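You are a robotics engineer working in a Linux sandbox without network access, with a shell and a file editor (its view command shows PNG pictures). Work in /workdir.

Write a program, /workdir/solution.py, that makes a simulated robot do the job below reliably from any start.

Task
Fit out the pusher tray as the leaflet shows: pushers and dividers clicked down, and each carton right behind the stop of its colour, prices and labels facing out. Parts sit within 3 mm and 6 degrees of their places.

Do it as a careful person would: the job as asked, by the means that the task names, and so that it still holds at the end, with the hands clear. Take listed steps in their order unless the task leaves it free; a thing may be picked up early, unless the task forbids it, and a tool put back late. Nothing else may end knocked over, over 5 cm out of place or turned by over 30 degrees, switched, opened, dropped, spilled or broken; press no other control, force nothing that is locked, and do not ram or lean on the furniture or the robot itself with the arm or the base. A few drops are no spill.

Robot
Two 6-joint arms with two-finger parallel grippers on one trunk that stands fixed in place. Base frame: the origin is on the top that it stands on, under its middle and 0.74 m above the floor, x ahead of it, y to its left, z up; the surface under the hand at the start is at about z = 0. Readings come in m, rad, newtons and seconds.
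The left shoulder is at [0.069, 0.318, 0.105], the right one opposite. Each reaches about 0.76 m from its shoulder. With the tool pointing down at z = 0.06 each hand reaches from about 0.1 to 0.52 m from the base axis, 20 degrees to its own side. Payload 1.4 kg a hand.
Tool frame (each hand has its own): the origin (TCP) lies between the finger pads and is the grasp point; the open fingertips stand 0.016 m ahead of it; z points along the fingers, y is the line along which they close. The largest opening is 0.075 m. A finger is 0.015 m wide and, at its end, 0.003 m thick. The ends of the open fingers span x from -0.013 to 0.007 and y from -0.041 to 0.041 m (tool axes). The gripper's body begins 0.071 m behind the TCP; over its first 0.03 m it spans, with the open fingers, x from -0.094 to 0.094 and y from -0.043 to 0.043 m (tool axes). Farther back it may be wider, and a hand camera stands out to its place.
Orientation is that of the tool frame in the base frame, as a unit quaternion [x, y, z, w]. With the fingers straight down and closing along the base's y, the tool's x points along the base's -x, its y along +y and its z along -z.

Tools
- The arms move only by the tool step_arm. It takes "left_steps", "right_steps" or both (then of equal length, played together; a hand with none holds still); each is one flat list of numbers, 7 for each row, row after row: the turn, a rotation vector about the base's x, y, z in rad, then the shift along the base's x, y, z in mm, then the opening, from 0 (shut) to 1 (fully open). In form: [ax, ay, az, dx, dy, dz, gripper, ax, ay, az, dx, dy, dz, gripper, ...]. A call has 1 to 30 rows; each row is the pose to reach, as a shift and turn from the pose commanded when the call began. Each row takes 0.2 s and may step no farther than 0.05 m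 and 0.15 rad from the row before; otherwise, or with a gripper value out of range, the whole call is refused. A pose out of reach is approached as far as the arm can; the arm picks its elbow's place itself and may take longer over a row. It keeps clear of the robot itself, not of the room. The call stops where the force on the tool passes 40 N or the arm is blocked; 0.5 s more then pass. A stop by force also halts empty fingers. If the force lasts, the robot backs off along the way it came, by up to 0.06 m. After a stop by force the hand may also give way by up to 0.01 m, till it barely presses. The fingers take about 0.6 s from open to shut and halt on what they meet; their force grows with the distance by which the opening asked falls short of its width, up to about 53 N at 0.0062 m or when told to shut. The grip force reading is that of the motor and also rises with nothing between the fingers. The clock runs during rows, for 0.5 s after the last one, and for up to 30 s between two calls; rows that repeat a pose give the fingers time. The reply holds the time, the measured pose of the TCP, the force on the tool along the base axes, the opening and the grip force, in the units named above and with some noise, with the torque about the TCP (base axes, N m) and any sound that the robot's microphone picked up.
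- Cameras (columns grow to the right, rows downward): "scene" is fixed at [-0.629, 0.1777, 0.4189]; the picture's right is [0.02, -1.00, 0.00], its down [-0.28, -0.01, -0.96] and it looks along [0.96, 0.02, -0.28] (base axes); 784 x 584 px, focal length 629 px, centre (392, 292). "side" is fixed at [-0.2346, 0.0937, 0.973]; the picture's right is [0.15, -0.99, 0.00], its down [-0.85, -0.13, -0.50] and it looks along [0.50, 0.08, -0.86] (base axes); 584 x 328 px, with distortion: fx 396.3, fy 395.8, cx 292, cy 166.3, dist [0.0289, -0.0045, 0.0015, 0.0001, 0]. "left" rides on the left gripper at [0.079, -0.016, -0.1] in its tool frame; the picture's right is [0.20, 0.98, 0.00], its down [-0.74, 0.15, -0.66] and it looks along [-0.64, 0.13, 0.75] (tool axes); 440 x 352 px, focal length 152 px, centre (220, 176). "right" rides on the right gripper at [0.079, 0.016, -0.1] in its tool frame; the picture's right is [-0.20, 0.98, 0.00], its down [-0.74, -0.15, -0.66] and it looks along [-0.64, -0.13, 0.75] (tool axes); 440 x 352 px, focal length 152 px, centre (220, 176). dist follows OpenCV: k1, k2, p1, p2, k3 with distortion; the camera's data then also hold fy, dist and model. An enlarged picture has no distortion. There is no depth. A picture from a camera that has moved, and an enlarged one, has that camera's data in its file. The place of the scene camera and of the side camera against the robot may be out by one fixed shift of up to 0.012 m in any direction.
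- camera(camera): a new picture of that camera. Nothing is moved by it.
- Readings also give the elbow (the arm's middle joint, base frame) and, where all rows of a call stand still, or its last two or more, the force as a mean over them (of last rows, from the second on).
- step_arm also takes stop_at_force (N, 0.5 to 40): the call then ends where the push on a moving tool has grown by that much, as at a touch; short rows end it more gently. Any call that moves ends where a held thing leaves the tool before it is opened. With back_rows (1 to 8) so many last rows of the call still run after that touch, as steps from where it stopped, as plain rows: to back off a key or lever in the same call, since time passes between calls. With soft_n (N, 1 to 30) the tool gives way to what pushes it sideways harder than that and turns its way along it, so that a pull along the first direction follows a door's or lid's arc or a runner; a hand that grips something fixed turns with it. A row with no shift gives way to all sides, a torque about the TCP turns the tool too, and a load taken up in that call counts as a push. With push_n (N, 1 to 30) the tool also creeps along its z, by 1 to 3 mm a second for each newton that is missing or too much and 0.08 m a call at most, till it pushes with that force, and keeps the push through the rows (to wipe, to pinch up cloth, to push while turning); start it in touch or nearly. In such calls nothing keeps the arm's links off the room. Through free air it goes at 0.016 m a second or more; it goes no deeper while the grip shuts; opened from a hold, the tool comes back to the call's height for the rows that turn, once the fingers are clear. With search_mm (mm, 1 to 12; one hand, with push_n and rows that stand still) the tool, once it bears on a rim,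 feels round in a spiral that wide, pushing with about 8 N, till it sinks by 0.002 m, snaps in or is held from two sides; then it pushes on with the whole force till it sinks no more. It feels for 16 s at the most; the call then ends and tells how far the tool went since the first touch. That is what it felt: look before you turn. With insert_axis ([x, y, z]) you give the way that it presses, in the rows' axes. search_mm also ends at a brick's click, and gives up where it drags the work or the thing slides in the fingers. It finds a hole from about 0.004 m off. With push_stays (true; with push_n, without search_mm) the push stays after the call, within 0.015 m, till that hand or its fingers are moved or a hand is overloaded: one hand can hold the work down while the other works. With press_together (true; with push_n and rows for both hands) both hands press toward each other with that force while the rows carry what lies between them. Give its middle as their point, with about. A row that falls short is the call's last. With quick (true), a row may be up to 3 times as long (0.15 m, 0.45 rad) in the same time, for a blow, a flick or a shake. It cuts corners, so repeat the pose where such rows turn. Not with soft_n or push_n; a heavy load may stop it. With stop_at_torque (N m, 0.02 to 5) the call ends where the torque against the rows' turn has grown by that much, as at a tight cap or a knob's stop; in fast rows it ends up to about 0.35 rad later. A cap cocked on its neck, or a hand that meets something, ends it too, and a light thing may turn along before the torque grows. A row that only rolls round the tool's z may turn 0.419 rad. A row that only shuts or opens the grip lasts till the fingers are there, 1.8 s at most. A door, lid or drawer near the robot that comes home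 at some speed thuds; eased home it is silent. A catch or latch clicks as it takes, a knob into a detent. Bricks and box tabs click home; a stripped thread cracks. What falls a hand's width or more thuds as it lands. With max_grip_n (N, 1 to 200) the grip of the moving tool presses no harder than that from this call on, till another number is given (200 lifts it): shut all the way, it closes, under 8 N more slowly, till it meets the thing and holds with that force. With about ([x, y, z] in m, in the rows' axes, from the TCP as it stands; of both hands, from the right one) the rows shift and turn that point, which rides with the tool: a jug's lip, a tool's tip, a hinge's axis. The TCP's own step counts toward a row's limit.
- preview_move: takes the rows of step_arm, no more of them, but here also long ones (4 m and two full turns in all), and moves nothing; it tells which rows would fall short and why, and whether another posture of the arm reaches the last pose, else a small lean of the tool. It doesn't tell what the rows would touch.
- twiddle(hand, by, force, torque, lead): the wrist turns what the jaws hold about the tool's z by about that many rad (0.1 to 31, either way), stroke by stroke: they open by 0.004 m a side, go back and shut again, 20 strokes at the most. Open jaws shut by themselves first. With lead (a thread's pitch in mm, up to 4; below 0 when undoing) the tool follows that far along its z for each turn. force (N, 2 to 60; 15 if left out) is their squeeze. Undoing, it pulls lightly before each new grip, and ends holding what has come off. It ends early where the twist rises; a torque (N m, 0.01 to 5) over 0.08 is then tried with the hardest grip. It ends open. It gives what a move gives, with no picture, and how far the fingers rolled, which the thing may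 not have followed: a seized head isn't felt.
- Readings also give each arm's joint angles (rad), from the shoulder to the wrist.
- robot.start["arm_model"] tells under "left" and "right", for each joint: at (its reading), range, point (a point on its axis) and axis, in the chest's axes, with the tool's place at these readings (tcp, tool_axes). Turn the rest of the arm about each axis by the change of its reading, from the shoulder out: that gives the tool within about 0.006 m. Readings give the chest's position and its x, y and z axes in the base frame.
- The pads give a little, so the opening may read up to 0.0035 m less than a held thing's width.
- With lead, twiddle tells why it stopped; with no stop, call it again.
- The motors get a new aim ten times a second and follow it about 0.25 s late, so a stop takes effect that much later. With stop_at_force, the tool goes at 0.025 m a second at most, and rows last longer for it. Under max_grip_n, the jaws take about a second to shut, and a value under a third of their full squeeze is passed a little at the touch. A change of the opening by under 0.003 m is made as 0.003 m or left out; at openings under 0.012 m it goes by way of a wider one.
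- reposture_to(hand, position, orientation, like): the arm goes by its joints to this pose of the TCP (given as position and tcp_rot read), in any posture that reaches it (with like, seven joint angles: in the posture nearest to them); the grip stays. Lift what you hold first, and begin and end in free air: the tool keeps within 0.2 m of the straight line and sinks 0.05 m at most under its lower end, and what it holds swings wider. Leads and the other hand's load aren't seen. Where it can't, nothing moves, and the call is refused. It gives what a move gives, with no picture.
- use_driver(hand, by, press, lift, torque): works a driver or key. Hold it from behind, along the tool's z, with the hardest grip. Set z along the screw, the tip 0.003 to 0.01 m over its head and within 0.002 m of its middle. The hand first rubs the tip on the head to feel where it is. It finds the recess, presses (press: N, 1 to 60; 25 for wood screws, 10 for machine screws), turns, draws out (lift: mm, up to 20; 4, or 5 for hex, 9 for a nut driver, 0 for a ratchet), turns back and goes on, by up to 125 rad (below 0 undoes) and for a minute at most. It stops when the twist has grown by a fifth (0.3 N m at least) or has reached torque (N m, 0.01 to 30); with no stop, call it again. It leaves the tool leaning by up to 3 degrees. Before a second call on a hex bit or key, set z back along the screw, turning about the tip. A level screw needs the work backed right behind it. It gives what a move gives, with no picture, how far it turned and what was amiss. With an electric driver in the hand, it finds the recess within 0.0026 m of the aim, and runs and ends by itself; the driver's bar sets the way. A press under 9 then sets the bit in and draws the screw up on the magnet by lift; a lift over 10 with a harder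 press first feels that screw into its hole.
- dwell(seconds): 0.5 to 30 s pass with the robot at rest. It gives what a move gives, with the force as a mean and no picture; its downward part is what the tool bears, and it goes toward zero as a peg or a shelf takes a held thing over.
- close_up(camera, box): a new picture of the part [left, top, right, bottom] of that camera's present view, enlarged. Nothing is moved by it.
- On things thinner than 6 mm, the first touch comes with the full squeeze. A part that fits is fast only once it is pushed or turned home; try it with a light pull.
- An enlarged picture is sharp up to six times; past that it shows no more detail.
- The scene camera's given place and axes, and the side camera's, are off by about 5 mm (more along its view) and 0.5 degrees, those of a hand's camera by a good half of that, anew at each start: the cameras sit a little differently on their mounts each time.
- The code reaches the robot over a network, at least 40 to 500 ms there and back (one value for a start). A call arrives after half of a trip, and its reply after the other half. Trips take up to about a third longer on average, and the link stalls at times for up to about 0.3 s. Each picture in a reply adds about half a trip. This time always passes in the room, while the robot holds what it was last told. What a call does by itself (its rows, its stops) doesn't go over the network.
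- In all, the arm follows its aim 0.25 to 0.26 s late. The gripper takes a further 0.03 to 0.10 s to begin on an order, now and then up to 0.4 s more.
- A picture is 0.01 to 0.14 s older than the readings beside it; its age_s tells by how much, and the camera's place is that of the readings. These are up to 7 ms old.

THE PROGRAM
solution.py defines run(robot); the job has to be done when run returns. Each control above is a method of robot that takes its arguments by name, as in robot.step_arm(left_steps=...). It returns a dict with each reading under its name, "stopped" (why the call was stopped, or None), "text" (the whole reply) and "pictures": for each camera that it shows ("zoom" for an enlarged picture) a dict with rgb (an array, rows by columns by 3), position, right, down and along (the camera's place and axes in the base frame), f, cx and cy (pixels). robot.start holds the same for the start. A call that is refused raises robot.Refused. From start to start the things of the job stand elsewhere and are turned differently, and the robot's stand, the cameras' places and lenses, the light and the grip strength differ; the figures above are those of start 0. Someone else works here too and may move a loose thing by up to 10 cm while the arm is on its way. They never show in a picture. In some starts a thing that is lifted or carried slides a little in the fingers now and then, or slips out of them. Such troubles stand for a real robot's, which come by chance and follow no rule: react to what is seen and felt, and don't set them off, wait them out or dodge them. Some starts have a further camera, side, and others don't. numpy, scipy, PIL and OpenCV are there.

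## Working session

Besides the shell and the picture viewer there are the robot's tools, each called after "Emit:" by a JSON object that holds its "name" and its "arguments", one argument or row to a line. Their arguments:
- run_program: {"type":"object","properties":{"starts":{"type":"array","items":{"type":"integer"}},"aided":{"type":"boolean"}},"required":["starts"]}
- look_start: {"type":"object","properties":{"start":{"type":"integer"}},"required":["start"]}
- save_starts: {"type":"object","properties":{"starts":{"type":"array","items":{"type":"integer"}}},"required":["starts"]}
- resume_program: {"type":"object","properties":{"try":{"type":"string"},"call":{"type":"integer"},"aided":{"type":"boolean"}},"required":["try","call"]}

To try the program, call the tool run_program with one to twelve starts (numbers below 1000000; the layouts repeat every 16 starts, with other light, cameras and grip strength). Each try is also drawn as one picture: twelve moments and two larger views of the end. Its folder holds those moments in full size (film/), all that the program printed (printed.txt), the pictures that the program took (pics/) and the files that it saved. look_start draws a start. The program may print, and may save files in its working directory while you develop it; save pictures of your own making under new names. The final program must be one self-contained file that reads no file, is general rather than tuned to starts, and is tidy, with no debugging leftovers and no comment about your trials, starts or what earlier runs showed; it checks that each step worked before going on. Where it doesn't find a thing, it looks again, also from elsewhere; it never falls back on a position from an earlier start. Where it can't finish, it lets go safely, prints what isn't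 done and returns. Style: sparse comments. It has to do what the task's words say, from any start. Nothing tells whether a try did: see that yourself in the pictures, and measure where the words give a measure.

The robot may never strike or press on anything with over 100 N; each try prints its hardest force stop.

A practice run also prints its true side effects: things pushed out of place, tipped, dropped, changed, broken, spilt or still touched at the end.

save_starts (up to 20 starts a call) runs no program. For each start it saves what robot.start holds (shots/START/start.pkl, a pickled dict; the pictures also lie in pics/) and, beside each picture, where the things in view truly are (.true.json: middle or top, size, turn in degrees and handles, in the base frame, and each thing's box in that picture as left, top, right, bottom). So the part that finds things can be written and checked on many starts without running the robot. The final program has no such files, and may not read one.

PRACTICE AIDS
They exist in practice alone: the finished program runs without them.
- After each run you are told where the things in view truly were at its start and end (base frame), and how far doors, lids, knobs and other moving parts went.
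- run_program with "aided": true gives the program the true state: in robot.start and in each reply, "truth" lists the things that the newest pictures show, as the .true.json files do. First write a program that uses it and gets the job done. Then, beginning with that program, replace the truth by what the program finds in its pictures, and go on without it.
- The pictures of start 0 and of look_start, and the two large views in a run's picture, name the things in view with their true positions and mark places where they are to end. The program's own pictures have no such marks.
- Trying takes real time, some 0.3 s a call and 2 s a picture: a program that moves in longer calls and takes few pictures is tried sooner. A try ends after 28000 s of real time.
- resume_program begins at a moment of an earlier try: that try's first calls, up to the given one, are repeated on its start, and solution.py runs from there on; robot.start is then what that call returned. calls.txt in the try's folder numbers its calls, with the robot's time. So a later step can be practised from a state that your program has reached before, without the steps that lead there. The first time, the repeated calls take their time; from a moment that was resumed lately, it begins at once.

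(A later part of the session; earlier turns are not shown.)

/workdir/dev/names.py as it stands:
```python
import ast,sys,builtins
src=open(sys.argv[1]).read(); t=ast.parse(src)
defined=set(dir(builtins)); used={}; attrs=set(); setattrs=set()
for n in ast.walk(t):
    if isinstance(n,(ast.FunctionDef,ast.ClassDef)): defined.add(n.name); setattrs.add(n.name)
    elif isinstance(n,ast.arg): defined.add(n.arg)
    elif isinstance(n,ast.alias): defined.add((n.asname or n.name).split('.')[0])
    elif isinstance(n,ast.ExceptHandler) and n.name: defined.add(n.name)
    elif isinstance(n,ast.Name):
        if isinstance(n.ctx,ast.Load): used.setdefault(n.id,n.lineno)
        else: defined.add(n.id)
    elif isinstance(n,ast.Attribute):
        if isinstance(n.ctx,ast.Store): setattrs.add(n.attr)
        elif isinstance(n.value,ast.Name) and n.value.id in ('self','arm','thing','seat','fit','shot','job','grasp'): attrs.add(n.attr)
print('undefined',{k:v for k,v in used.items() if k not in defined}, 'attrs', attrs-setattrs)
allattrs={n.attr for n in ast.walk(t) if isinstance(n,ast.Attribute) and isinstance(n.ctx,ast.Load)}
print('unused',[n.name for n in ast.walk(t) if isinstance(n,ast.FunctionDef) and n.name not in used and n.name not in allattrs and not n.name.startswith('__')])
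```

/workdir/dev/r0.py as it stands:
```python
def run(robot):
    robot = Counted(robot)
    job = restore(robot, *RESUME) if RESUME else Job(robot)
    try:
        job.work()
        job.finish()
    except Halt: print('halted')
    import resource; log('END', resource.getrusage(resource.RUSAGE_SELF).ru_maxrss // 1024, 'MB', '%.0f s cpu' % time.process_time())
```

```bash
cd /workdir && ls && wc -l src/*.py solution.py && cat dev/b.sh && ls runs | tail -20
```

```text
dev
pics
runs
shots
solution.py
src
src_023
start0
v
   102 src/00_head.py
    73 src/10_solids.py
    59 src/12_parts.py
    21 src/14_robot.py
   230 src/20_arm.py
   202 src/30_fit.py
    71 src/35_adjust.py
    99 src/40_space.py
   120 src/42_kinds.py
    67 src/45_shot.py
   110 src/47_find.py
   121 src/50_world.py
   310 src/52_survey.py
   218 src/55_plan.py
   344 src/60_hands.py
   162 src/70_job.py
  2377 solution.py
  4686 total
#!/bin/bash
# usage: b.sh "python settings"
cd /workdir; (cat src/*.py dev/dbg.py; echo "RESUME = None"; echo "$1"; cat dev/r0.py) > solution.py; python3 -c "import ast;ast.parse(open('solution.py').read())" && python3 dev/names.py solution.py; wc -l solution.py
016_start31
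017_start15
018_start32
019_start32
019_start33
019_start34
020_start33
021_start32
021_start34
021_start35
021_start38
022_start35
022_start38
022_start42
023_start32
023_start33
023_start34
023_start36
024_start33
025_start15
```

```bash
cd /workdir && cat src/00_head.py src/10_solids.py src/12_parts.py src/14_robot.py src/20_arm.py
```

```text
"""Fits out the pusher tray: pushers, dividers, lane stops, then cartons."""
import heapq
import itertools
import re
from contextlib import suppress
from functools import cached_property, lru_cache

import cv2
import numpy as np
from scipy.linalg import block_diag
from scipy.sparse.csgraph import dijkstra
from scipy.spatial import ConvexHull, cKDTree
from scipy.spatial.distance import cdist
from scipy.spatial.transform import Rotation

PI = np.pi
MM = 0.001
DEG = PI / 180
UP = np.array([0.0, 0.0, 1.0])
inv = np.linalg.inv


class Trouble(Exception):
    """A step did not work out; the caller may look again and retry."""


class NoWay(Trouble):
    """No collision-free route was found; nothing has moved."""


# ---------------------------------------------------------------- frames

def rotm(w):
    return cv2.Rodrigues(np.asarray(w, float))[0]


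def rotv(R):
    return Rotation.from_matrix(R).as_rotvec()


def frame(p=(0, 0, 0), R=None):
    T = np.eye(4)
    T[:3, 3] = p
    if R is not None:
        T[:3, :3] = R
    return T


def shift(x=0.0, y=0.0, z=0.0):
    return frame((x, y, z))


def turn(x=0.0, y=0.0, z=0.0):
    return frame(R=rotm((x, y, z)))


def flat(x, y, yaw, z=0.0):
    return frame((x, y, z), rotm((0, 0, yaw)))


def place(T, P):
    return np.asarray(P) @ T[:3, :3].T + T[:3, 3]


def carried(poses, P):
    return P @ poses[..., :3, :3].swapaxes(-1, -2) + poses[..., None, :3, 3]


def shifted(poses, d):
    poses = poses + np.zeros(np.shape(d)[:-1] + (1, 1))
    poses[..., :3, 3] += d
    return poses


def nudge(d):
    return frame(d[:3], rotm(d[3:]))


def offset(A, B):
    """Shift and turn that lead from A to B, in A's axes."""
    D = inv(A) @ B
    return np.r_[D[:3, 3], rotv(D[:3, :3])]


def apart(A, B):
    d = offset(A, B)
    return np.linalg.norm(d[:3]), np.linalg.norm(d[3:])


def blend(A, B, t):
    w = rotv(B[:3, :3] @ A[:3, :3].T)
    return frame(A[:3, 3] + t * (B[:3, 3] - A[:3, 3]), rotm(t * w) @ A[:3, :3])


def yaw_of(T):
    return np.arctan2(-T[0, 1], T[1, 1])


def unit(v):
    return v / (np.linalg.norm(v, axis=-1, keepdims=True) + 1e-12)


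# ---------------------------------------------------------------- shapes

TABLE = (205, 185, 135)
RAIL, BLACK, GREY, DARK, PALE = (175, 175, 168), (50, 48, 45), (140, 142, 137), (95, 96, 92), (215, 208, 185)
WOOD, PAPER = (175, 115, 55), (245, 232, 205)
PAINT = {'red': (205, 45, 30), 'green': (35, 135, 50), 'blue': (40, 90, 165)}


class Solid:
    """A convex piece (corners in mm) with rounded edges and a colour."""

    def __init__(self, corners, bevel=0.0, rgb=BLACK):
        self.corners = np.array(corners, float) * MM
        self.bevel, self.rgb = bevel * MM, rgb
        planes = ConvexHull(self.corners).equations
        self.planes = planes[np.unique(np.round(planes * (1, 1, 1, 100), 3) + 0.0, axis=0, return_index=True)[1]]

    def edges(self):
        """Rows of: both ends (on the rounding's axis), both faces' normals, radius."""
        on = np.abs(self.corners @ self.planes[:, :3].T + self.planes[:, 3]) < 1e-6
        for i, j in itertools.combinations(range(len(self.planes)), 2):
            ends = self.corners[on[:, i] & on[:, j]]
            if len(ends) < 2 or np.linalg.norm(ends[0] - ends[-1]) < 1.5 * MM:
                continue
            m, n = self.planes[i, :3], self.planes[j, :3]
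            sink = self.bevel * (m + n) / (1 + m @ n)
            trim = self.bevel * unit(ends[-1] - ends[0])
            if m @ n < 0.7:
                yield np.r_[ends[0] - sink + trim, ends[-1] - sink - trim, m, n, self.bevel]


def box(x0, x1, y0, y1, z0, z1, bevel=0.0, rgb=BLACK):
    return Solid(list(itertools.product((x0, x1), (y0, y1), (z0, z1))), bevel, rgb)


def prism(radius, z0, z1):
    return Solid([(radius * np.cos(a), radius * np.sin(a), z) for a in np.arange(8) * PI / 4 for z in (z0, z1)])


class Shape:
    def __init__(self, solids, grain=0.01):
        self.solids, self.grain = solids, grain
        most = max(len(s.planes) for s in solids)
        self.planes = np.array([np.resize(s.planes, (most, 4)) for s in solids], np.float32)
        self.rgb = np.array([s.rgb for s in solids], float)
        self.edges = np.array([e for s in solids for e in s.edges()])
        self.corners = np.vstack([s.corners for s in solids])
        self.half = np.ptp(self.corners, axis=0).astype(np.float32) / 2
        self.middle = self.corners.min(0).astype(np.float32) + self.half
        self.radius = np.linalg.norm(self.corners - self.middle, axis=1).max()

    def distance(self, P):
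        """How far points are from the shape (a lower bound outside, negative inside)."""
        d = np.asarray(P, np.float32) @ self.planes[..., :3].transpose(1, 2, 0) + self.planes[..., 3].T[:, None]
        return d.max(0).min(1)

    def skin(self, step):
        """Points all over the surface."""
        points = []
        for s in self.solids:
            for tri in s.corners[ConvexHull(s.corners).simplices]:
                n = int(np.ceil(np.linalg.norm(tri - tri[[1, 2, 0]], axis=1).max() / step * 1.5))
                w = np.array([(i, j, n - i - j) for i in range(n + 1) for j in range(n + 1 - i)]) / n
                points.append(w @ tri)
        P = np.vstack([self.corners] + points)
        P = P[self.distance(P) > -0.3 * MM]
        return P[np.unique(np.round(P / step), axis=0, return_index=True)[1]]

    @cached_property
    def points(self):
        return self.skin(self.grain).astype(np.float32)


WIDTH = {'red': 44, 'green': 52, 'blue': 60}
LANES = ('red', 'green', 'blue')
FLOOR = 12.3
POCKETS = (-0.078, 0.0, 0.078)


def lane_places():
    """Where the dividers and the middles of the lanes lie across the tray (mm)."""
    walls = np.cumsum([0] + [WIDTH[c] + 8.3 for c in LANES])
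    walls -= walls[-1] / 2
    return walls, (walls[1:] + walls[:-1]) / 2


def tray_shape():
    walls, lanes = lane_places()
    notches = sorted([(x, 3.9) for x in walls] + [(x, 13) for x in lanes])
    xs = [-104.5] + [x + s * w / 2 for x, w in notches for s in (-1, 1)] + [104.5]
    solids = [box(-106, 106, -100, 92, 0.5, FLOOR, 2, BLACK), box(-104.5, 104.5, -98, -93.1, FLOOR, 26, 1, RAIL)]
    for x0, x1 in zip(xs[::2], xs[1::2]):
        solids += [box(x0, x1, s * 80.3, s * 88.3, FLOOR, 22, 1, RAIL) for s in (-1, 1)]
    for x0, x1 in zip([-104.5, *(walls[1:] - 3.5)], [*(walls[:-1] + 3.5), 104.5]):
        solids.append(box(x0, x1, -93.1, -88.3, FLOOR, 26, 1, RAIL))
    return Shape(solids)


def pusher_shape():
    return Shape([box(-14, 14, -79.3, 79.3, 0, 10, 1.5, GREY), box(-6, 6, -87, -79.3, 0, 10, 1.5, GREY),
                  box(-6, 6, 79.3, 87, 0, 10, 1.5, GREY), box(-12.3, 12.3, 56, 76.5, 10, 34, 4, GREY),
                  box(-18.6, 18.6, 35.8, 39.5, 11, 70, 1.2, DARK), box(-8, 8, 39.5, 50, 11, 30, 1.2, DARK)])


def divider_shape():
    arc = [(75 + 12 * np.cos(a), 40 + 12 * np.sin(a)) for a in np.linspace(0, PI / 2, 4)] + [(87, 0)]
    plate = Solid([(x, s * y, z) for x in (-1.5, 1.5) for y, z in arc for s in (-1, 1)], 0.5, PALE)
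    return Shape([plate, box(-7, 7, -79.3, 79.3, 0, 6, 1, RAIL)])


TRAY, PUSHER, DIVIDER = tray_shape(), pusher_shape(), divider_shape()
STOPS = {c: Shape([box(-w / 2, w / 2, -2, 2, 0, 44, 1, PAINT[c])]) for c, w in WIDTH.items()}
CARTONS = {c: Shape([box(-w / 2, w / 2, -15, 15, 0, 96, 0.5, PAINT[c])]) for c, w in WIDTH.items()}


def holder_shape():
    pockets = [box(x - w / 2 - 3, x + w / 2 + 3, s * 2.6, s * 5.6, 12, 24, 0.5, WOOD)
               for x, w in ((-78, 52), (0, 60), (78, 44)) for s in (-1, 1)]
    return Shape([box(-120, 120, -30, 30, 0, 12, 1.5, WOOD)] + pockets)


def wedge(x0, x1, section, rgb=BLACK):
    return Shape([Solid([(x, y, z) for x in (x0, x1) for y, z in section], 0, rgb)], 0.02)


HOLDER = holder_shape()
LEAFLET = wedge(-210, 210, ((-76, 2), (74, 262), (74, 2)), PAPER)
LEAFLET_BULK = wedge(-222, 222, ((-84, 0), (74, 274), (190, 274), (190, 0)))
LEAFLET_ZONE = wedge(-370, 260, ((155, 0), (310, 275), (450, 275), (450, 0)))
WALL = Shape([box(-1500, 1500, 425, 600, 0, 1500)])


def finger_shape(s):
    def slab(z0, x0, y0, z1, x1, y1):
        return Solid([(x, s * y, z) for z, xs, ys in ((z0, x0, y0), (z1, x1, y1)) for x in (xs, 7) for y in (0, ys)])
    return Shape([slab(16, -11, 3, -10, -30, 6), slab(-10, -30, 6, -52, -80, 23), slab(-48, -100, 24, -72, -100, 24)], 0.007)


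def fingers(T, gap):
    return [(shifted(T, T[..., :3, 1] * np.expand_dims(s * gap / 2, -1)), FINGERS[s]) for s in (-1, 1)]


FINGERS = {s: finger_shape(s) for s in (-1, 1)}
PALM = Shape([box(-92, 14, -44, 44, -100, -60), box(-78, -10, -34, 34, -170, -100)], 0.016)
CAMERA = Shape([box(-16, 22, -19, 19, -24, 12), box(-95, -16, -20, 20, -34, -6)], 0.012)
LINKS = [Shape([box(-33, 33, -38, 38, -35, 200), box(-36, 36, -50, 50, 200, 300)], 0.03),
         Shape([box(-95, 35, -50, 50, -35, 55), box(-92, -28, -36, 36, 55, 278)], 0.03),
         Shape([box(-92, 35, -38, 38, -32, 108)], 0.025)]
ARM_FOOT = Shape([prism(48, 0, 70), box(-42, 42, -104, 104, 0, 6)])
MAST = [(np.eye(4), Shape([prism(56, 0, 42), prism(46, 42, 90)])),
        (shift(z=0.09) @ turn(y=-0.37), Shape([prism(32, 0, 720)]))]


# ---------------------------------------------------------------- arms

SHOULDER, UPPER, FORE, WRIST, BEND = (0.02, 0.1052), 0.264, 0.2522, 0.074, 0.2403
TOOL = np.array([0.044, 0.0, 0.1663])
LOW = np.array([-2.57, -1.5, 0.1, -1.535, 0.1, -2.06])
HIGH = np.array([2.57, 2.0, 3.0, 1.535, 3.04, 2.06])
STICTION = np.array([0.7, 1.1, 1.3, -1.5, 1.2, 1.1]) * DEG
STIFFNESS = np.array([80, 80, 80, 10, 10, 10])
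SHAKE = (1, 1, -1, -1)
OPEN = 0.075


def spin(axis, a):
    R = np.zeros(np.shape(a) + (3, 3))
    i, j = (axis + 1) % 3, (axis + 2) % 3
    R[..., axis, axis] = 1
    R[..., i, i] = R[..., j, j] = np.cos(a)
    R[..., j, i] = np.sin(a)
    R[..., i, j] = -R[..., j, i]
    return R


def forward(q):
    """Poses of the upper arm, the forearm, the wrist and the tool over the arm's foot."""
    lean = np.cumsum(q[..., 1:4], -1)
    spans = np.stack([np.sin(lean - (0, BEND, 0)), np.cos(lean - (0, BEND, 0))], -1) * [[UPPER], [FORE], [WRIST]]
    r, z = np.moveaxis(np.cumsum(np.concatenate([0 * spans[..., :1, :] + SHOULDER, spans], -2), -2), -1, 0)
    T = np.zeros(q.shape[:-1] + (4, 4, 4))
    T[..., :3, :3, :3] = spin(2, q[..., :1]) @ spin(1, lean)
    T[..., 3, :3, :3] = T[..., 2, :3, :3] @ spin(0, q[..., 4] - PI / 2) @ spin(2, q[..., 5])
    T[..., 3] = np.stack([r * np.cos(q[..., :1]), r * np.sin(q[..., :1]), z, 1 + 0 * z], -1)
    T[..., 3, :3, 3] += T[..., 3, :3, :3] @ TOOL
    return np.moveaxis(T, -3, 0)


def backward(T, foot):
    """Joint angles for tool poses; out of reach the elbow comes out straight."""
    w = T[..., :3, 3] - TOOL[0] * T[..., :3, 0] - TOOL[2] * T[..., :3, 2] - foot
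    heading = np.arctan2(w[..., 1], w[..., 0])
    c, s = np.cos(heading), np.sin(heading)
    across = [c * T[..., 1, i] - s * T[..., 0, i] for i in range(3)]
    lean = np.arctan2(c * T[..., 0, 2] + s * T[..., 1, 2], T[..., 2, 2]) % (2 * PI)
    r = np.hypot(w[..., 0], w[..., 1]) - SHOULDER[0] - WRIST * np.sin(lean)
    z = w[..., 2] - SHOULDER[1] - WRIST * np.cos(lean)
    elbow = np.arccos(((r * r + z * z - UPPER ** 2 - FORE ** 2) / (2 * UPPER * FORE)).clip(-1, 1))
    shoulder = np.arctan2(r, z) - np.arctan2(FORE * np.sin(elbow), UPPER + FORE * np.cos(elbow))
    return np.stack([heading, shoulder, elbow + BEND, lean - shoulder - elbow - BEND,
                     np.arccos(across[2].clip(-1, 1)), np.arctan2(across[0], across[1])], -1)


def slack(q):
    """How far the joints are from their limits and from a straight elbow."""
    return np.minimum(np.minimum(q - LOW, HIGH - q).min(-1), 0.5 * (q[..., 2] - BEND - 0.3))


def camera_pose(data):
    R = np.array([data['right'], data['down'], data['along']], float).T
    return frame(data['position'], Rotation.from_matrix(R).as_matrix())


class Arm:
    """One arm. Joint angles are as the motors read them; poses are true ones, as far as the trim knows.

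    The trim holds six joint offsets, four sags, the camera's offset and the foot's shift."""

    def __init__(self, robot, side):
        self.robot, self.side = robot, side
        self.foot = np.array([0.06, 0.3 if side == 'left' else -0.3, 0.0])
        self.trim, self.tables = np.zeros(19), []
        self.opening, self.squeeze, self.load, self.heard = OPEN, 200, None, set()
        self.read(robot.start)
        self.aim = self.q
        self.mount = inv(self.tool()) @ camera_pose(robot.start['pictures'][side])

    def read(self, reply):
        R = Rotation.from_quat(reply[self.side + '_tcp_rot']).as_matrix()
        self.q = backward(frame(reply[self.side + '_position'], R), self.foot)
        self.gap = reply[self.side + '_finger_gap']
        self.force = np.array(reply[self.side + '_contact_force'])

    def error(self, q, trim):
        lean = np.sin(np.cumsum(q[..., 1:4], -1) - (0, BEND, 0)) * (0.5, 0.3, 0.12)
        weight = np.concatenate([0 * q[..., :1], np.cumsum(lean[..., ::-1], -1)[..., ::-1],
                                 -0.1 * np.cos(q[..., 4:5]), 0 * q[..., :1]], -1)
        return trim[:6] + weight * np.r_[0, trim[6:10], 0]

    def chain(self, q, trim=None):
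        trim = self.trim if trim is None else trim
        return frame(self.foot + trim[16:]) @ forward(q + self.error(q, trim))

    def tool(self, q=None):
        return self.chain(self.q if q is None else q)[3]

    def camera(self, q, trim=None):
        trim = self.trim if trim is None else trim
        return self.chain(q, trim)[3] @ self.mount @ nudge(trim[10:16])

    def hand(self, T, gap):
        return fingers(T, gap) + [(T, PALM), (T @ frame(self.mount[:3, 3]), CAMERA)]

    def body(self, q, gap):
        """The arm as [(pose, shape)]: the hand's four pieces, then the links."""
        *links, T = self.chain(q)
        return self.hand(T, gap) + list(zip(links, LINKS))

    def joints(self, T):
        q = backward(T, self.foot + self.trim[16:])
        return q - self.error(q - self.trim[:6], self.trim)

    def leaning(self, T, pivot):
        """Joint angles for tool poses, tilted outward about the pivot as far as the wrist needs."""
        for _ in range(4):
            q = self.joints(T)
            excess = np.maximum(q[..., 3] - 1.47, 0.2 * (BEND + 0.5 - q[..., 2]))
            tilt = np.zeros(T.shape) + np.eye(4)
            tilt[..., :3, :3] = spin(2, q[..., 0]) @ spin(1, -excess.clip(0, 0.12)) @ spin(2, -q[..., 0])
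            T = shifted(tilt @ shifted(T, -pivot), pivot)
        return self.joints(T)

    def give(self, force, point=(0, 0, 0)):
        """How far a force on a point of the tool bends each joint."""
        P = carried(self.tool(self.q + 1e-4 * np.eye(6)), np.array([point]))[:, 0]
        return (P - place(self.tool(), point)) @ force / 1e-4 / STIFFNESS

    def send(self, path, opening=None, squeeze=None):
        """Plays joint angles as rows, one each unless that is too long."""
        self.opening = self.opening if opening is None else opening
        options = {} if squeeze in (None, self.squeeze) else {'max_grip_n': squeeze}
        self.squeeze = squeeze or self.squeeze
        path = [self.aim, *np.clip(path, LOW, HIGH)]
        path = [q for start, end in zip(path, path[1:]) for q in self.steps(end, start, 0.047)]
        for i in range(0, len(path), 30):
            A, *poses = forward(np.array([self.aim, *path[i:i + 30]]))[3]
            rows = [np.r_[rotv(T[:3, :3] @ A[:3, :3].T), (T - A)[:3, 3] / MM, self.opening / OPEN] for T in poses]
            reply = self.robot.step_arm(**{self.side + '_steps': np.ravel(rows).tolist()}, **options)
            self.read(reply)
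            self.heard.update(re.findall(r'\b(?:snap|click|pop)\b', reply['text']))
            short = reply['stopped'] or 'out of reach' in reply['text']
            self.aim = self.q - self.give(self.force) if short else path[i:i + 30][-1]
            log_reply(self, reply)  #D
            if short:
                raise Trouble(f'the {self.side} arm did not get to the end of its move')

    @property
    def snapped(self):
        return bool(self.heard - {'pop'})

    def steps(self, q, start=None, stride=0.04):
        """Joint angles from the aim to q, finely enough for rows."""
        start = self.aim if start is None else start
        T = forward(np.linspace(start, q, 9))[3]
        n = 8 * max(max(np.divide(apart(A, B), (stride, 3 * stride))) for A, B in zip(T, T[1:]))
        return list(np.linspace(start, q, int(n) + 2)[1:])

    def move(self, waypoints, opening=None):
        path = [self.aim]
        for q in waypoints:
            path += self.steps(q, path[-1]) + [q]
        self.send(path[1:], opening)

    def relax(self):
        """Takes the strain off the joints."""
        for _ in range(3):
            self.send([*np.linspace(self.aim, self.q, 5)[1:], self.q])
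            if np.linalg.norm(self.force) < 10:
                break
            self.aim = self.q - self.give(self.force)

    def part(self, opening):
        self.relax()
        self.send([self.aim] * 4, opening)

    def holds(self, grasp):
        return max(grasp.width - 6 * MM, 0.9 * MM) < self.gap < grasp.width + 6 * MM

    def miss(self, T):
        """How far the load, or else the tool, is from where a tool pose would have it. Height counts for less."""
        P = place(self.load.grip, self.load.shape.corners) if self.load else np.zeros((1, 3))
        return np.linalg.norm((place(T, P) - place(self.tool(), P)) * (1, 1, 0.4), axis=1).max()

    def settle(self, T, within=1.2 * MM, tries=3):
        """Comes to rest at a pose nearby, in free air. A dying shake frees the joints from their friction."""
        q = self.joints(T)
        if slack(q) < -0.03:
            raise Trouble(f'the {self.side} arm is at the end of its range')
        shake = np.outer(np.linspace(1.5, 0.6, 22) * np.resize(SHAKE, 22), STICTION)
        for _ in range(tries):
            self.send([*self.steps(q, stride=0.02), *q + shake, q, q])
            self.aim = (self.aim + self.q) / 2
            if self.miss(T) < within:
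                break
        log('   settle', _, offset(T, self.tool()) * U, '%.1f' % (self.miss(T) * 1e3))  #D

    def creep(self, T, lead=0.0, stride=0.0015):
        """Goes straight and slowly to a pose, shaking the joints that have to move; lead is added to their aim."""
        A, B = self.tool(self.aim), self.tool(self.joints(T) + lead)
        n = int(max(np.divide(apart(A, B), (stride, 5 * stride)))) + 4
        path = self.joints(np.array([blend(A, B, t) for t in np.linspace(0, 1, n)]))
        way = np.tanh((path[-1] - path[0]) / (0.3 * DEG))
        shake = np.outer(np.resize(SHAKE, n)[::-1], np.abs(way) * STICTION * np.sign(way @ STICTION))
        self.send([*path + shake + 0.3 * way * np.abs(STICTION), path[-1], path[-1]])

    def creep_to(self, T, within=3 * MM):
        """Creeps, and once or twice more for what the arm has lagged."""
        lead = 0.0
        for _ in range(3):
            self.creep(T, lead)
            lead += 0.6 * (self.joints(T) - self.q)
            log('   creep', (self.tool() - T)[:3, 3] * 1e3, offset(T, self.tool())[3:] / DEG, 'lag', (self.tool() - self.tool(self.aim))[:3, 3] * 1e3, self.force)  #D
            if apart(T, self.tool())[0] < within:
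                return
            if apart(self.tool(self.aim), self.tool())[0] > 0.013:
                break
        if apart(T, self.tool())[0] > 0.007:
            raise Trouble(f'something is in the way of the {self.side} hand')

    def bear(self, point, most):
        """Presses down at a point ever harder, until something snaps or the force is reached, and eases off.

        Each joint is aimed beyond its place by just what the force bends it, so that the hand stays as it is."""
        start, give = self.q, self.give(UP, place(inv(self.tool()), point))
        with suppress(Trouble):
            for push in np.arange(9, most + 9, 4.5):
                self.send([*np.linspace(self.aim, start - push * give, 4)[1:], start - push * give])
                log('   bear', push, (self.tool() - self.tool(start))[:3, 3] * 1e3, (self.q - start) / DEG, self.force, self.heard)  #D
                if self.snapped or np.linalg.norm(self.force) > most - 3:
                    break
        self.relax()
```

Emit:
{"name": "run_program", "arguments": {
  "starts": [47,37,48,52,41],
  "aided": true
}}

```text
start 47: the program ran to its end; ended at 1307 s after 538 calls; force stops 0; side effects: none; picture: runs/026_start47/film.png
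truly, at the start (base frame, m): shelf tray middle [0.226, 0.307, 0.013], turned -93.0 degrees; red lane stop middle [0.163, 0.512, 0.034], turned -91.0 degrees; hot spice carton middle [0.136, 0.023, 0.048], turned -62.0 degrees; green lane stop middle [0.165, 0.668, 0.034], turned -91.0 degrees; stew spice carton middle [0.183, 0.14, 0.048], turned -87.0 degrees; blue lane stop middle [0.164, 0.59, 0.034], turned -91.0 degrees; fish spice carton middle [0.074, 0.133, 0.048], turned -113.0 degrees; pusher track middle [0.362, 0.123, 0.017], turned -93.0 degrees; pusher track middle [0.333, 0.064, 0.017], turned -88.0 degrees; pusher track middle [0.342, -0.094, 0.017], turned -151.0 degrees; shelf divider middle [0.302, 0.451, 0.026], turned -96.0 degrees; shelf divider middle [0.307, 0.51, 0.026], turned -97.0 degrees; shelf divider middle [0.309, 0.564, 0.026], turned -92.0 degrees; shelf divider middle [0.295, 0.654, 0.026], turned -69.0 degrees; leaflet middle [0.532, 0.397, 0.133], turned -94.0 degrees; pusher paddle middle [0.403, 0.121, 0.033], slid to 0.0002 (shut 0.0, open 0.114)
truly, at the end (base frame, m): shelf tray middle [0.226, 0.307, 0.013], turned -93.0 degrees; red lane stop middle [0.143, 0.375, 0.034], turned -93.0 degrees; hot spice carton middle [0.136, 0.023, 0.048], turned -62.0 degrees; green lane stop middle [0.165, 0.669, 0.034], turned -91.0 degrees; stew spice carton middle [0.183, 0.14, 0.048], turned -87.0 degrees; blue lane stop middle [0.164, 0.591, 0.034], turned -91.0 degrees; fish spice carton middle [0.074, 0.133, 0.048], turned -113.0 degrees; pusher track middle [0.233, 0.371, 0.029], turned -93.0 degrees; pusher track middle [0.227, 0.251, 0.029], turned -93.0 degrees; pusher track middle [0.23, 0.315, 0.029], turned -93.0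 degrees; shelf divider middle [0.226, 0.217, 0.038], turned -92.0 degrees; shelf divider middle [0.234, 0.397, 0.038], turned -93.0 degrees; shelf divider middle [0.229, 0.285, 0.038], turned -93.0 degrees; shelf divider middle [0.232, 0.345, 0.038], turned -93.0 degrees; pusher paddle middle [0.274, 0.369, 0.045], slid to 0.0002 (shut 0.0, open 0.114); pusher paddle middle [0.272, 0.313, 0.045], slid to 0.0002 (shut 0.0, open 0.114)
truly, parts that move: pusher paddle slides from 0 (shut) to 114 (open) mm: 0.2 at the start, 0.1 to 0.2 on the way, 0.2 at the end
Trying again: no way was found to fit the next part.
Trying again: no way was found to fit the next part.
Trying again: no way was found to fit the next part.
Trying again: no way was found to fit the next part.
Trying again: no way was found to fit the next part.
Trying again: no way was found to fit the next part.
Trying again: no way was found to fit the next part.
Trying again: no way was found to fit the next part.
Trying again: no way was found to fit the next part.
halted

start 37: the program ran to its end; ended at 3898 s after 2251 calls; force stops 0; side effects: none; picture: runs/026_start37/film.png
truly, at the start (base frame, m): shelf tray middle [0.242, 0.254, 0.013], turned -97.0 degrees; red lane stop middle [0.216, 0.446, 0.034], turned -74.0 degrees; hot spice carton middle [0.222, 0.025, 0.048], turned -60.0 degrees; green lane stop middle [0.173, 0.596, 0.034], turned -74.0 degrees; stew spice carton middle [0.083, 0.163, 0.048], turned -20.0 degrees; blue lane stop middle [0.195, 0.521, 0.034], turned -74.0 degrees; fish spice carton middle [0.111, 0.009, 0.048], turned -94.0 degrees; pusher track middle [0.388, 0.082, 0.017], turned -78.0 degrees; pusher track middle [0.359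, 0.015, 0.017], turned -90.0 degrees; pusher track middle [0.207, -0.13, 0.017], turned 145.0 degrees; shelf divider middle [0.37, 0.4, 0.026], turned -90.0 degrees; shelf divider middle [0.368, 0.445, 0.026], turned -88.0 degrees; shelf divider middle [0.378, 0.492, 0.026], turned -87.0 degrees; shelf divider middle [0.479, 0.541, 0.026], turned -89.0 degrees; stop holder middle [0.195, 0.521, 0.012], turned -74.0 degrees; pusher paddle middle [0.183, -0.164, 0.033], slid to 0.0002 (shut 0.0, open 0.114)
truly, at the end (base frame, m): shelf tray middle [0.242, 0.254, 0.013], turned -97.0 degrees; red lane stop middle [0.216, 0.446, 0.034], turned -74.0 degrees; hot spice carton middle [0.222, 0.025, 0.048], turned -60.0 degrees; green lane stop middle [0.173, 0.596, 0.034], turned -74.0 degrees; stew spice carton middle [0.083, 0.163, 0.048], turned -20.0 degrees; blue lane stop middle [0.195, 0.521, 0.034], turned -74.0 degrees; fish spice carton middle [0.111, 0.009, 0.048], turned -94.0 degrees; pusher track middle [0.247, 0.261, 0.029], turned -97.0 degrees; pusher track middle [0.381, -0.029, 0.017], turned -6.0 degrees; pusher track middle [0.254, 0.317, 0.029], turned -97.0 degrees; shelf divider middle [0.37, 0.4, 0.026], turned -90.0 degrees; shelf divider middle [0.368, 0.445, 0.026], turned -88.0 degrees; shelf divider middle [0.378, 0.492, 0.026], turned -87.0 degrees; shelf divider middle [0.479, 0.541, 0.026], turned -89.0 degrees; pusher paddle middle [0.421, -0.049, 0.019], slid to 0.0002 (shut 0.0, open 0.114); leaflet middle [0.594, 0.221, 0.133], turned -90.0 degrees
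truly, parts that move: pusher paddle slides from 0 (shut) to 114 (open) mm: 0.2 at the start, 0.2 to 0.2 on the way, 0.2 at the end
Trying again: something is in the way of the left hand.
Trying again: the left arm did not get to the end of its move.
Trying again: no way was found to fit the next part.
Trying again: no way was found to fit the next part.
Trying again: no way was found to fit the next part.
Trying again: no way was found to fit the next part.
Trying again: no way was found to fit the next part.
Trying again: no way was found to fit the next part.
Trying again: no way was found to fit the next part.
halted

start 48: the program ran to its end; ended at 1945 s after 886 calls; force stops 1, the hardest at 40 N; side effects: none; picture: runs/026_start48/film.png
truly, at the start (base frame, m): shelf tray middle [0.368, 0.171, 0.013], turned -138.0 degrees; red lane stop middle [0.373, 0.401, 0.034], turned -116.0 degrees; hot spice carton middle [0.167, 0.055, 0.048], turned -142.0 degrees; green lane stop middle [0.44, 0.542, 0.034], turned -116.0 degrees; stew spice carton middle [0.187, 0.228, 0.048], turned -158.0 degrees; blue lane stop middle [0.406, 0.471, 0.034], turned -116.0 degrees; fish spice carton middle [0.065, 0.117, 0.048], turned -157.0 degrees; pusher track middle [0.256, -0.171, 0.017], turned -144.0 degrees; pusher track middle [0.275, -0.059, 0.017], turned -128.0 degrees; pusher track middle [0.299, 0.027, 0.017], turned 43.0 degrees; shelf divider middle [0.548, 0.233, 0.026], turned -145.0 degrees; shelf divider middle [0.579, 0.287, 0.026], turned -131.0 degrees; shelf divider middle [0.586, 0.341, 0.026], turned -137.0 degrees; shelf divider middle [0.661, 0.371, 0.026], turned -149.0 degrees; pusher paddle middle [0.28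, -0.204, 0.033], slid to 0.0002 (shut 0.0, open 0.114); pusher paddle middle [0.308, -0.084, 0.033], slid to 0.0002 (shut 0.0, open 0.114)
truly, at the end (base frame, m): shelf tray middle [0.368, 0.171, 0.013], turned -138.0 degrees; red lane stop middle [0.358, 0.278, 0.034], turned -138.0 degrees; hot spice carton middle [0.368, 0.263, 0.07], turned -138.0 degrees; green lane stop middle [0.315, 0.241, 0.034], turned -138.0 degrees; stew spice carton middle [0.327, 0.225, 0.07], turned -139.0 degrees; blue lane stop middle [0.269, 0.198, 0.034], turned -138.0 degrees; fish spice carton middle [0.281, 0.182, 0.07], turned -139.0 degrees; pusher track middle [0.418, 0.211, 0.029], turned -138.0 degrees; pusher track middle [0.377, 0.173, 0.029], turned -138.0 degrees; pusher track middle [0.33, 0.13, 0.029], turned -138.0 degrees; shelf divider middle [0.304, 0.107, 0.038], turned -138.0 degrees; shelf divider middle [0.355, 0.153, 0.038], turned -138.0 degrees; shelf divider middle [0.399, 0.193, 0.038], turned -138.0 degrees; shelf divider middle [0.438, 0.228, 0.038], turned -138.0 degrees; pusher paddle middle [0.405, 0.143, 0.045], slid to 0.0002 (shut 0.0, open 0.114); pusher paddle middle [0.446, 0.18, 0.045], slid to 0.0002 (shut 0.0, open 0.114)
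truly, parts that move: pusher paddle slides from 0 (shut) to 114 (open) mm: 0.2 at the start, 0.2 to 0.2 on the way, 0.2 at the end
Trying again: the left arm did not get to the end of its move.
Trying again: the left arm did not get to the end of its move.
Trying again: the green stop does not sit right.
Trying again: no way was found to fit the next part.
Trying again: no way was found to fit the next part.
Trying again: no way was found to fit the next part.
Trying again: no way was found to fit the next part.
Trying again: no way was found to fit the next part.
Trying again: no way was found to fit the next part.
halted

start 52: the program ran to its end; ended at 1859 s after 813 calls; force stops 0; side effects: none; picture: runs/026_start52/film.png
truly, at the start (base frame, m): shelf tray middle [0.443, 0.204, 0.013], turned -138.0 degrees; red lane stop middle [0.346, 0.41, 0.034], turned -150.0 degrees; hot spice carton middle [0.095, 0.086, 0.048], turned -107.0 degrees; green lane stop middle [0.481, 0.488, 0.034], turned -150.0 degrees; stew spice carton middle [0.288, 0.098, 0.048], turned -25.0 degrees; blue lane stop middle [0.413, 0.449, 0.034], turned -150.0 degrees; fish spice carton middle [0.156, 0.182, 0.048], turned -166.0 degrees; pusher track middle [0.412, 0.004, 0.017], turned -134.0 degrees; pusher track middle [0.347, -0.035, 0.017], turned -135.0 degrees; pusher track middle [0.257, -0.085, 0.017], turned -132.0 degrees; shelf divider middle [0.631, 0.231, 0.026], turned -129.0 degrees; shelf divider middle [0.664, 0.271, 0.026], turned -132.0 degrees; shelf divider middle [0.662, 0.339, 0.026], turned -141.0 degrees; shelf divider middle [0.699, 0.398, 0.026], turned -117.0 degrees; pusher paddle middle [0.288, -0.112, 0.033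], slid to 0.0002 (shut 0.0, open 0.114); pusher paddle middle [0.376, -0.065, 0.033], slid to 0.0002 (shut 0.0, open 0.114)
truly, at the end (base frame, m): shelf tray middle [0.443, 0.204, 0.013], turned -138.0 degrees; red lane stop middle [0.432, 0.311, 0.034], turned -138.0 degrees; hot spice carton middle [0.446, 0.298, 0.07], turned -138.0 degrees; green lane stop middle [0.391, 0.273, 0.034], turned -138.0 degrees; stew spice carton middle [0.403, 0.259, 0.07], turned -139.0 degrees; blue lane stop middle [0.343, 0.231, 0.034], turned -138.0 degrees; fish spice carton middle [0.356, 0.217, 0.07], turned -136.0 degrees; pusher track middle [0.493, 0.244, 0.029], turned -138.0 degrees; pusher track middle [0.452, 0.207, 0.029], turned -138.0 degrees; pusher track middle [0.405, 0.164, 0.029], turned -138.0 degrees; shelf divider middle [0.379, 0.141, 0.038], turned -138.0 degrees; shelf divider middle [0.43, 0.186, 0.038], turned -138.0 degrees; shelf divider middle [0.474, 0.227, 0.038], turned -138.0 degrees; shelf divider middle [0.513, 0.262, 0.038], turned -138.0 degrees; stop holder middle [0.41, 0.461, 0.012], turned -152.0 degrees; pusher paddle middle [0.432, 0.133, 0.045], slid to 0.0002 (shut 0.0, open 0.114)
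truly, parts that move: pusher paddle slides from 0 (shut) to 114 (open) mm: 0.2 at the start, 0.2 to 0.2 on the way, 0.2 at the end
Trying again: something is in the way of the left hand.
All parts are in the tray.

start 41: the program ran to its end; ended at 2925 s after 1098 calls; force stops 0; side effects: carton green is still touched; picture: runs/026_start41/film.png
truly, at the start (base frame, m): shelf tray middle [0.395, 0.185, 0.013], turned -141.0 degrees; red lane stop middle [0.372, 0.398, 0.034], turned -139.0 degrees; hot spice carton middle [0.144, -0.127, 0.048], turned -126.0 degrees; green lane stop middle [0.489, 0.5, 0.034], turned -139.0 degrees; stew spice carton middle [0.237, 0.119, 0.048], turned -45.0 degrees; blue lane stop middle [0.43, 0.449, 0.034], turned -139.0 degrees; fish spice carton middle [0.205, 0.02, 0.048], turned 175.0 degrees; pusher track middle [0.343, 0.002, 0.017], turned -122.0 degrees; pusher track middle [0.335, -0.098, 0.017], turned -138.0 degrees; pusher track middle [0.256, -0.196, 0.017], turned 8.0 degrees; shelf divider middle [0.588, 0.208, 0.026], turned -136.0 degrees; shelf divider middle [0.615, 0.233, 0.026], turned -135.0 degrees; shelf divider middle [0.647, 0.277, 0.005], turned -131.0 degrees; shelf divider middle [0.722, 0.311, 0.026], turned -124.0 degrees; pusher paddle middle [0.363, -0.129, 0.033], slid to 0.0002 (shut 0.0, open 0.114); stop holder middle [0.43, 0.449, 0.012], turned -139.0 degrees
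truly, at the end (base frame, m): shelf tray middle [0.395, 0.185, 0.013], turned -141.0 degrees; red lane stop middle [0.389, 0.292, 0.034], turned -140.0 degrees; hot spice carton middle [0.401, 0.279, 0.07], turned -140.0 degrees; green lane stop middle [0.345, 0.257, 0.034], turned -141.0 degrees; stew spice carton middle [0.36, 0.241, 0.151], turned -140.0 degrees; blue lane stop middle [0.296, 0.217, 0.034], turned -141.0 degrees; fish spice carton middle [0.308, 0.202, 0.07], turned -140.0 degrees; pusher track middle [0.354, 0.146, 0.029], turned -141.0 degrees; pusher track middle [0.403, 0.187, 0.029], turned -141.0 degrees; pusher track middle [0.447, 0.222, 0.029], turned -141.0 degrees; shelf divider middle [0.328, 0.125, 0.038], turned -140.0 degrees; shelf divider middle [0.38, 0.168, 0.038], turned -141.0 degrees; shelf divider middle [0.467, 0.239, 0.038], turned -141.0 degrees; shelf divider middle [0.427, 0.206, 0.038], turned -141.0 degrees; pusher paddle middle [0.43, 0.155, 0.045], slid to 0.0002 (shut 0.0, open 0.114); pusher paddle middle [0.473, 0.191, 0.045], slid to 0.0002 (shut 0.0, open 0.114)
truly, parts that move: pusher paddle slides from 0 (shut) to 114 (open) mm: 0.2 at the start, 0.2 to 0.2 on the way, 0.2 at the end
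Trying again: the right arm did not get to the end of its move.
Trying again: something is in the way of the right hand.
Trying again: the left hand did not get hold of the divider.
Trying again: the green carton does not sit right.
Trying again: the green carton does not sit right.
Trying again: the green carton does not sit right.
Trying again: the blue carton does not sit right.
Trying again: the green carton does not sit right.
Trying again: no free way for the left arm.
halted
```

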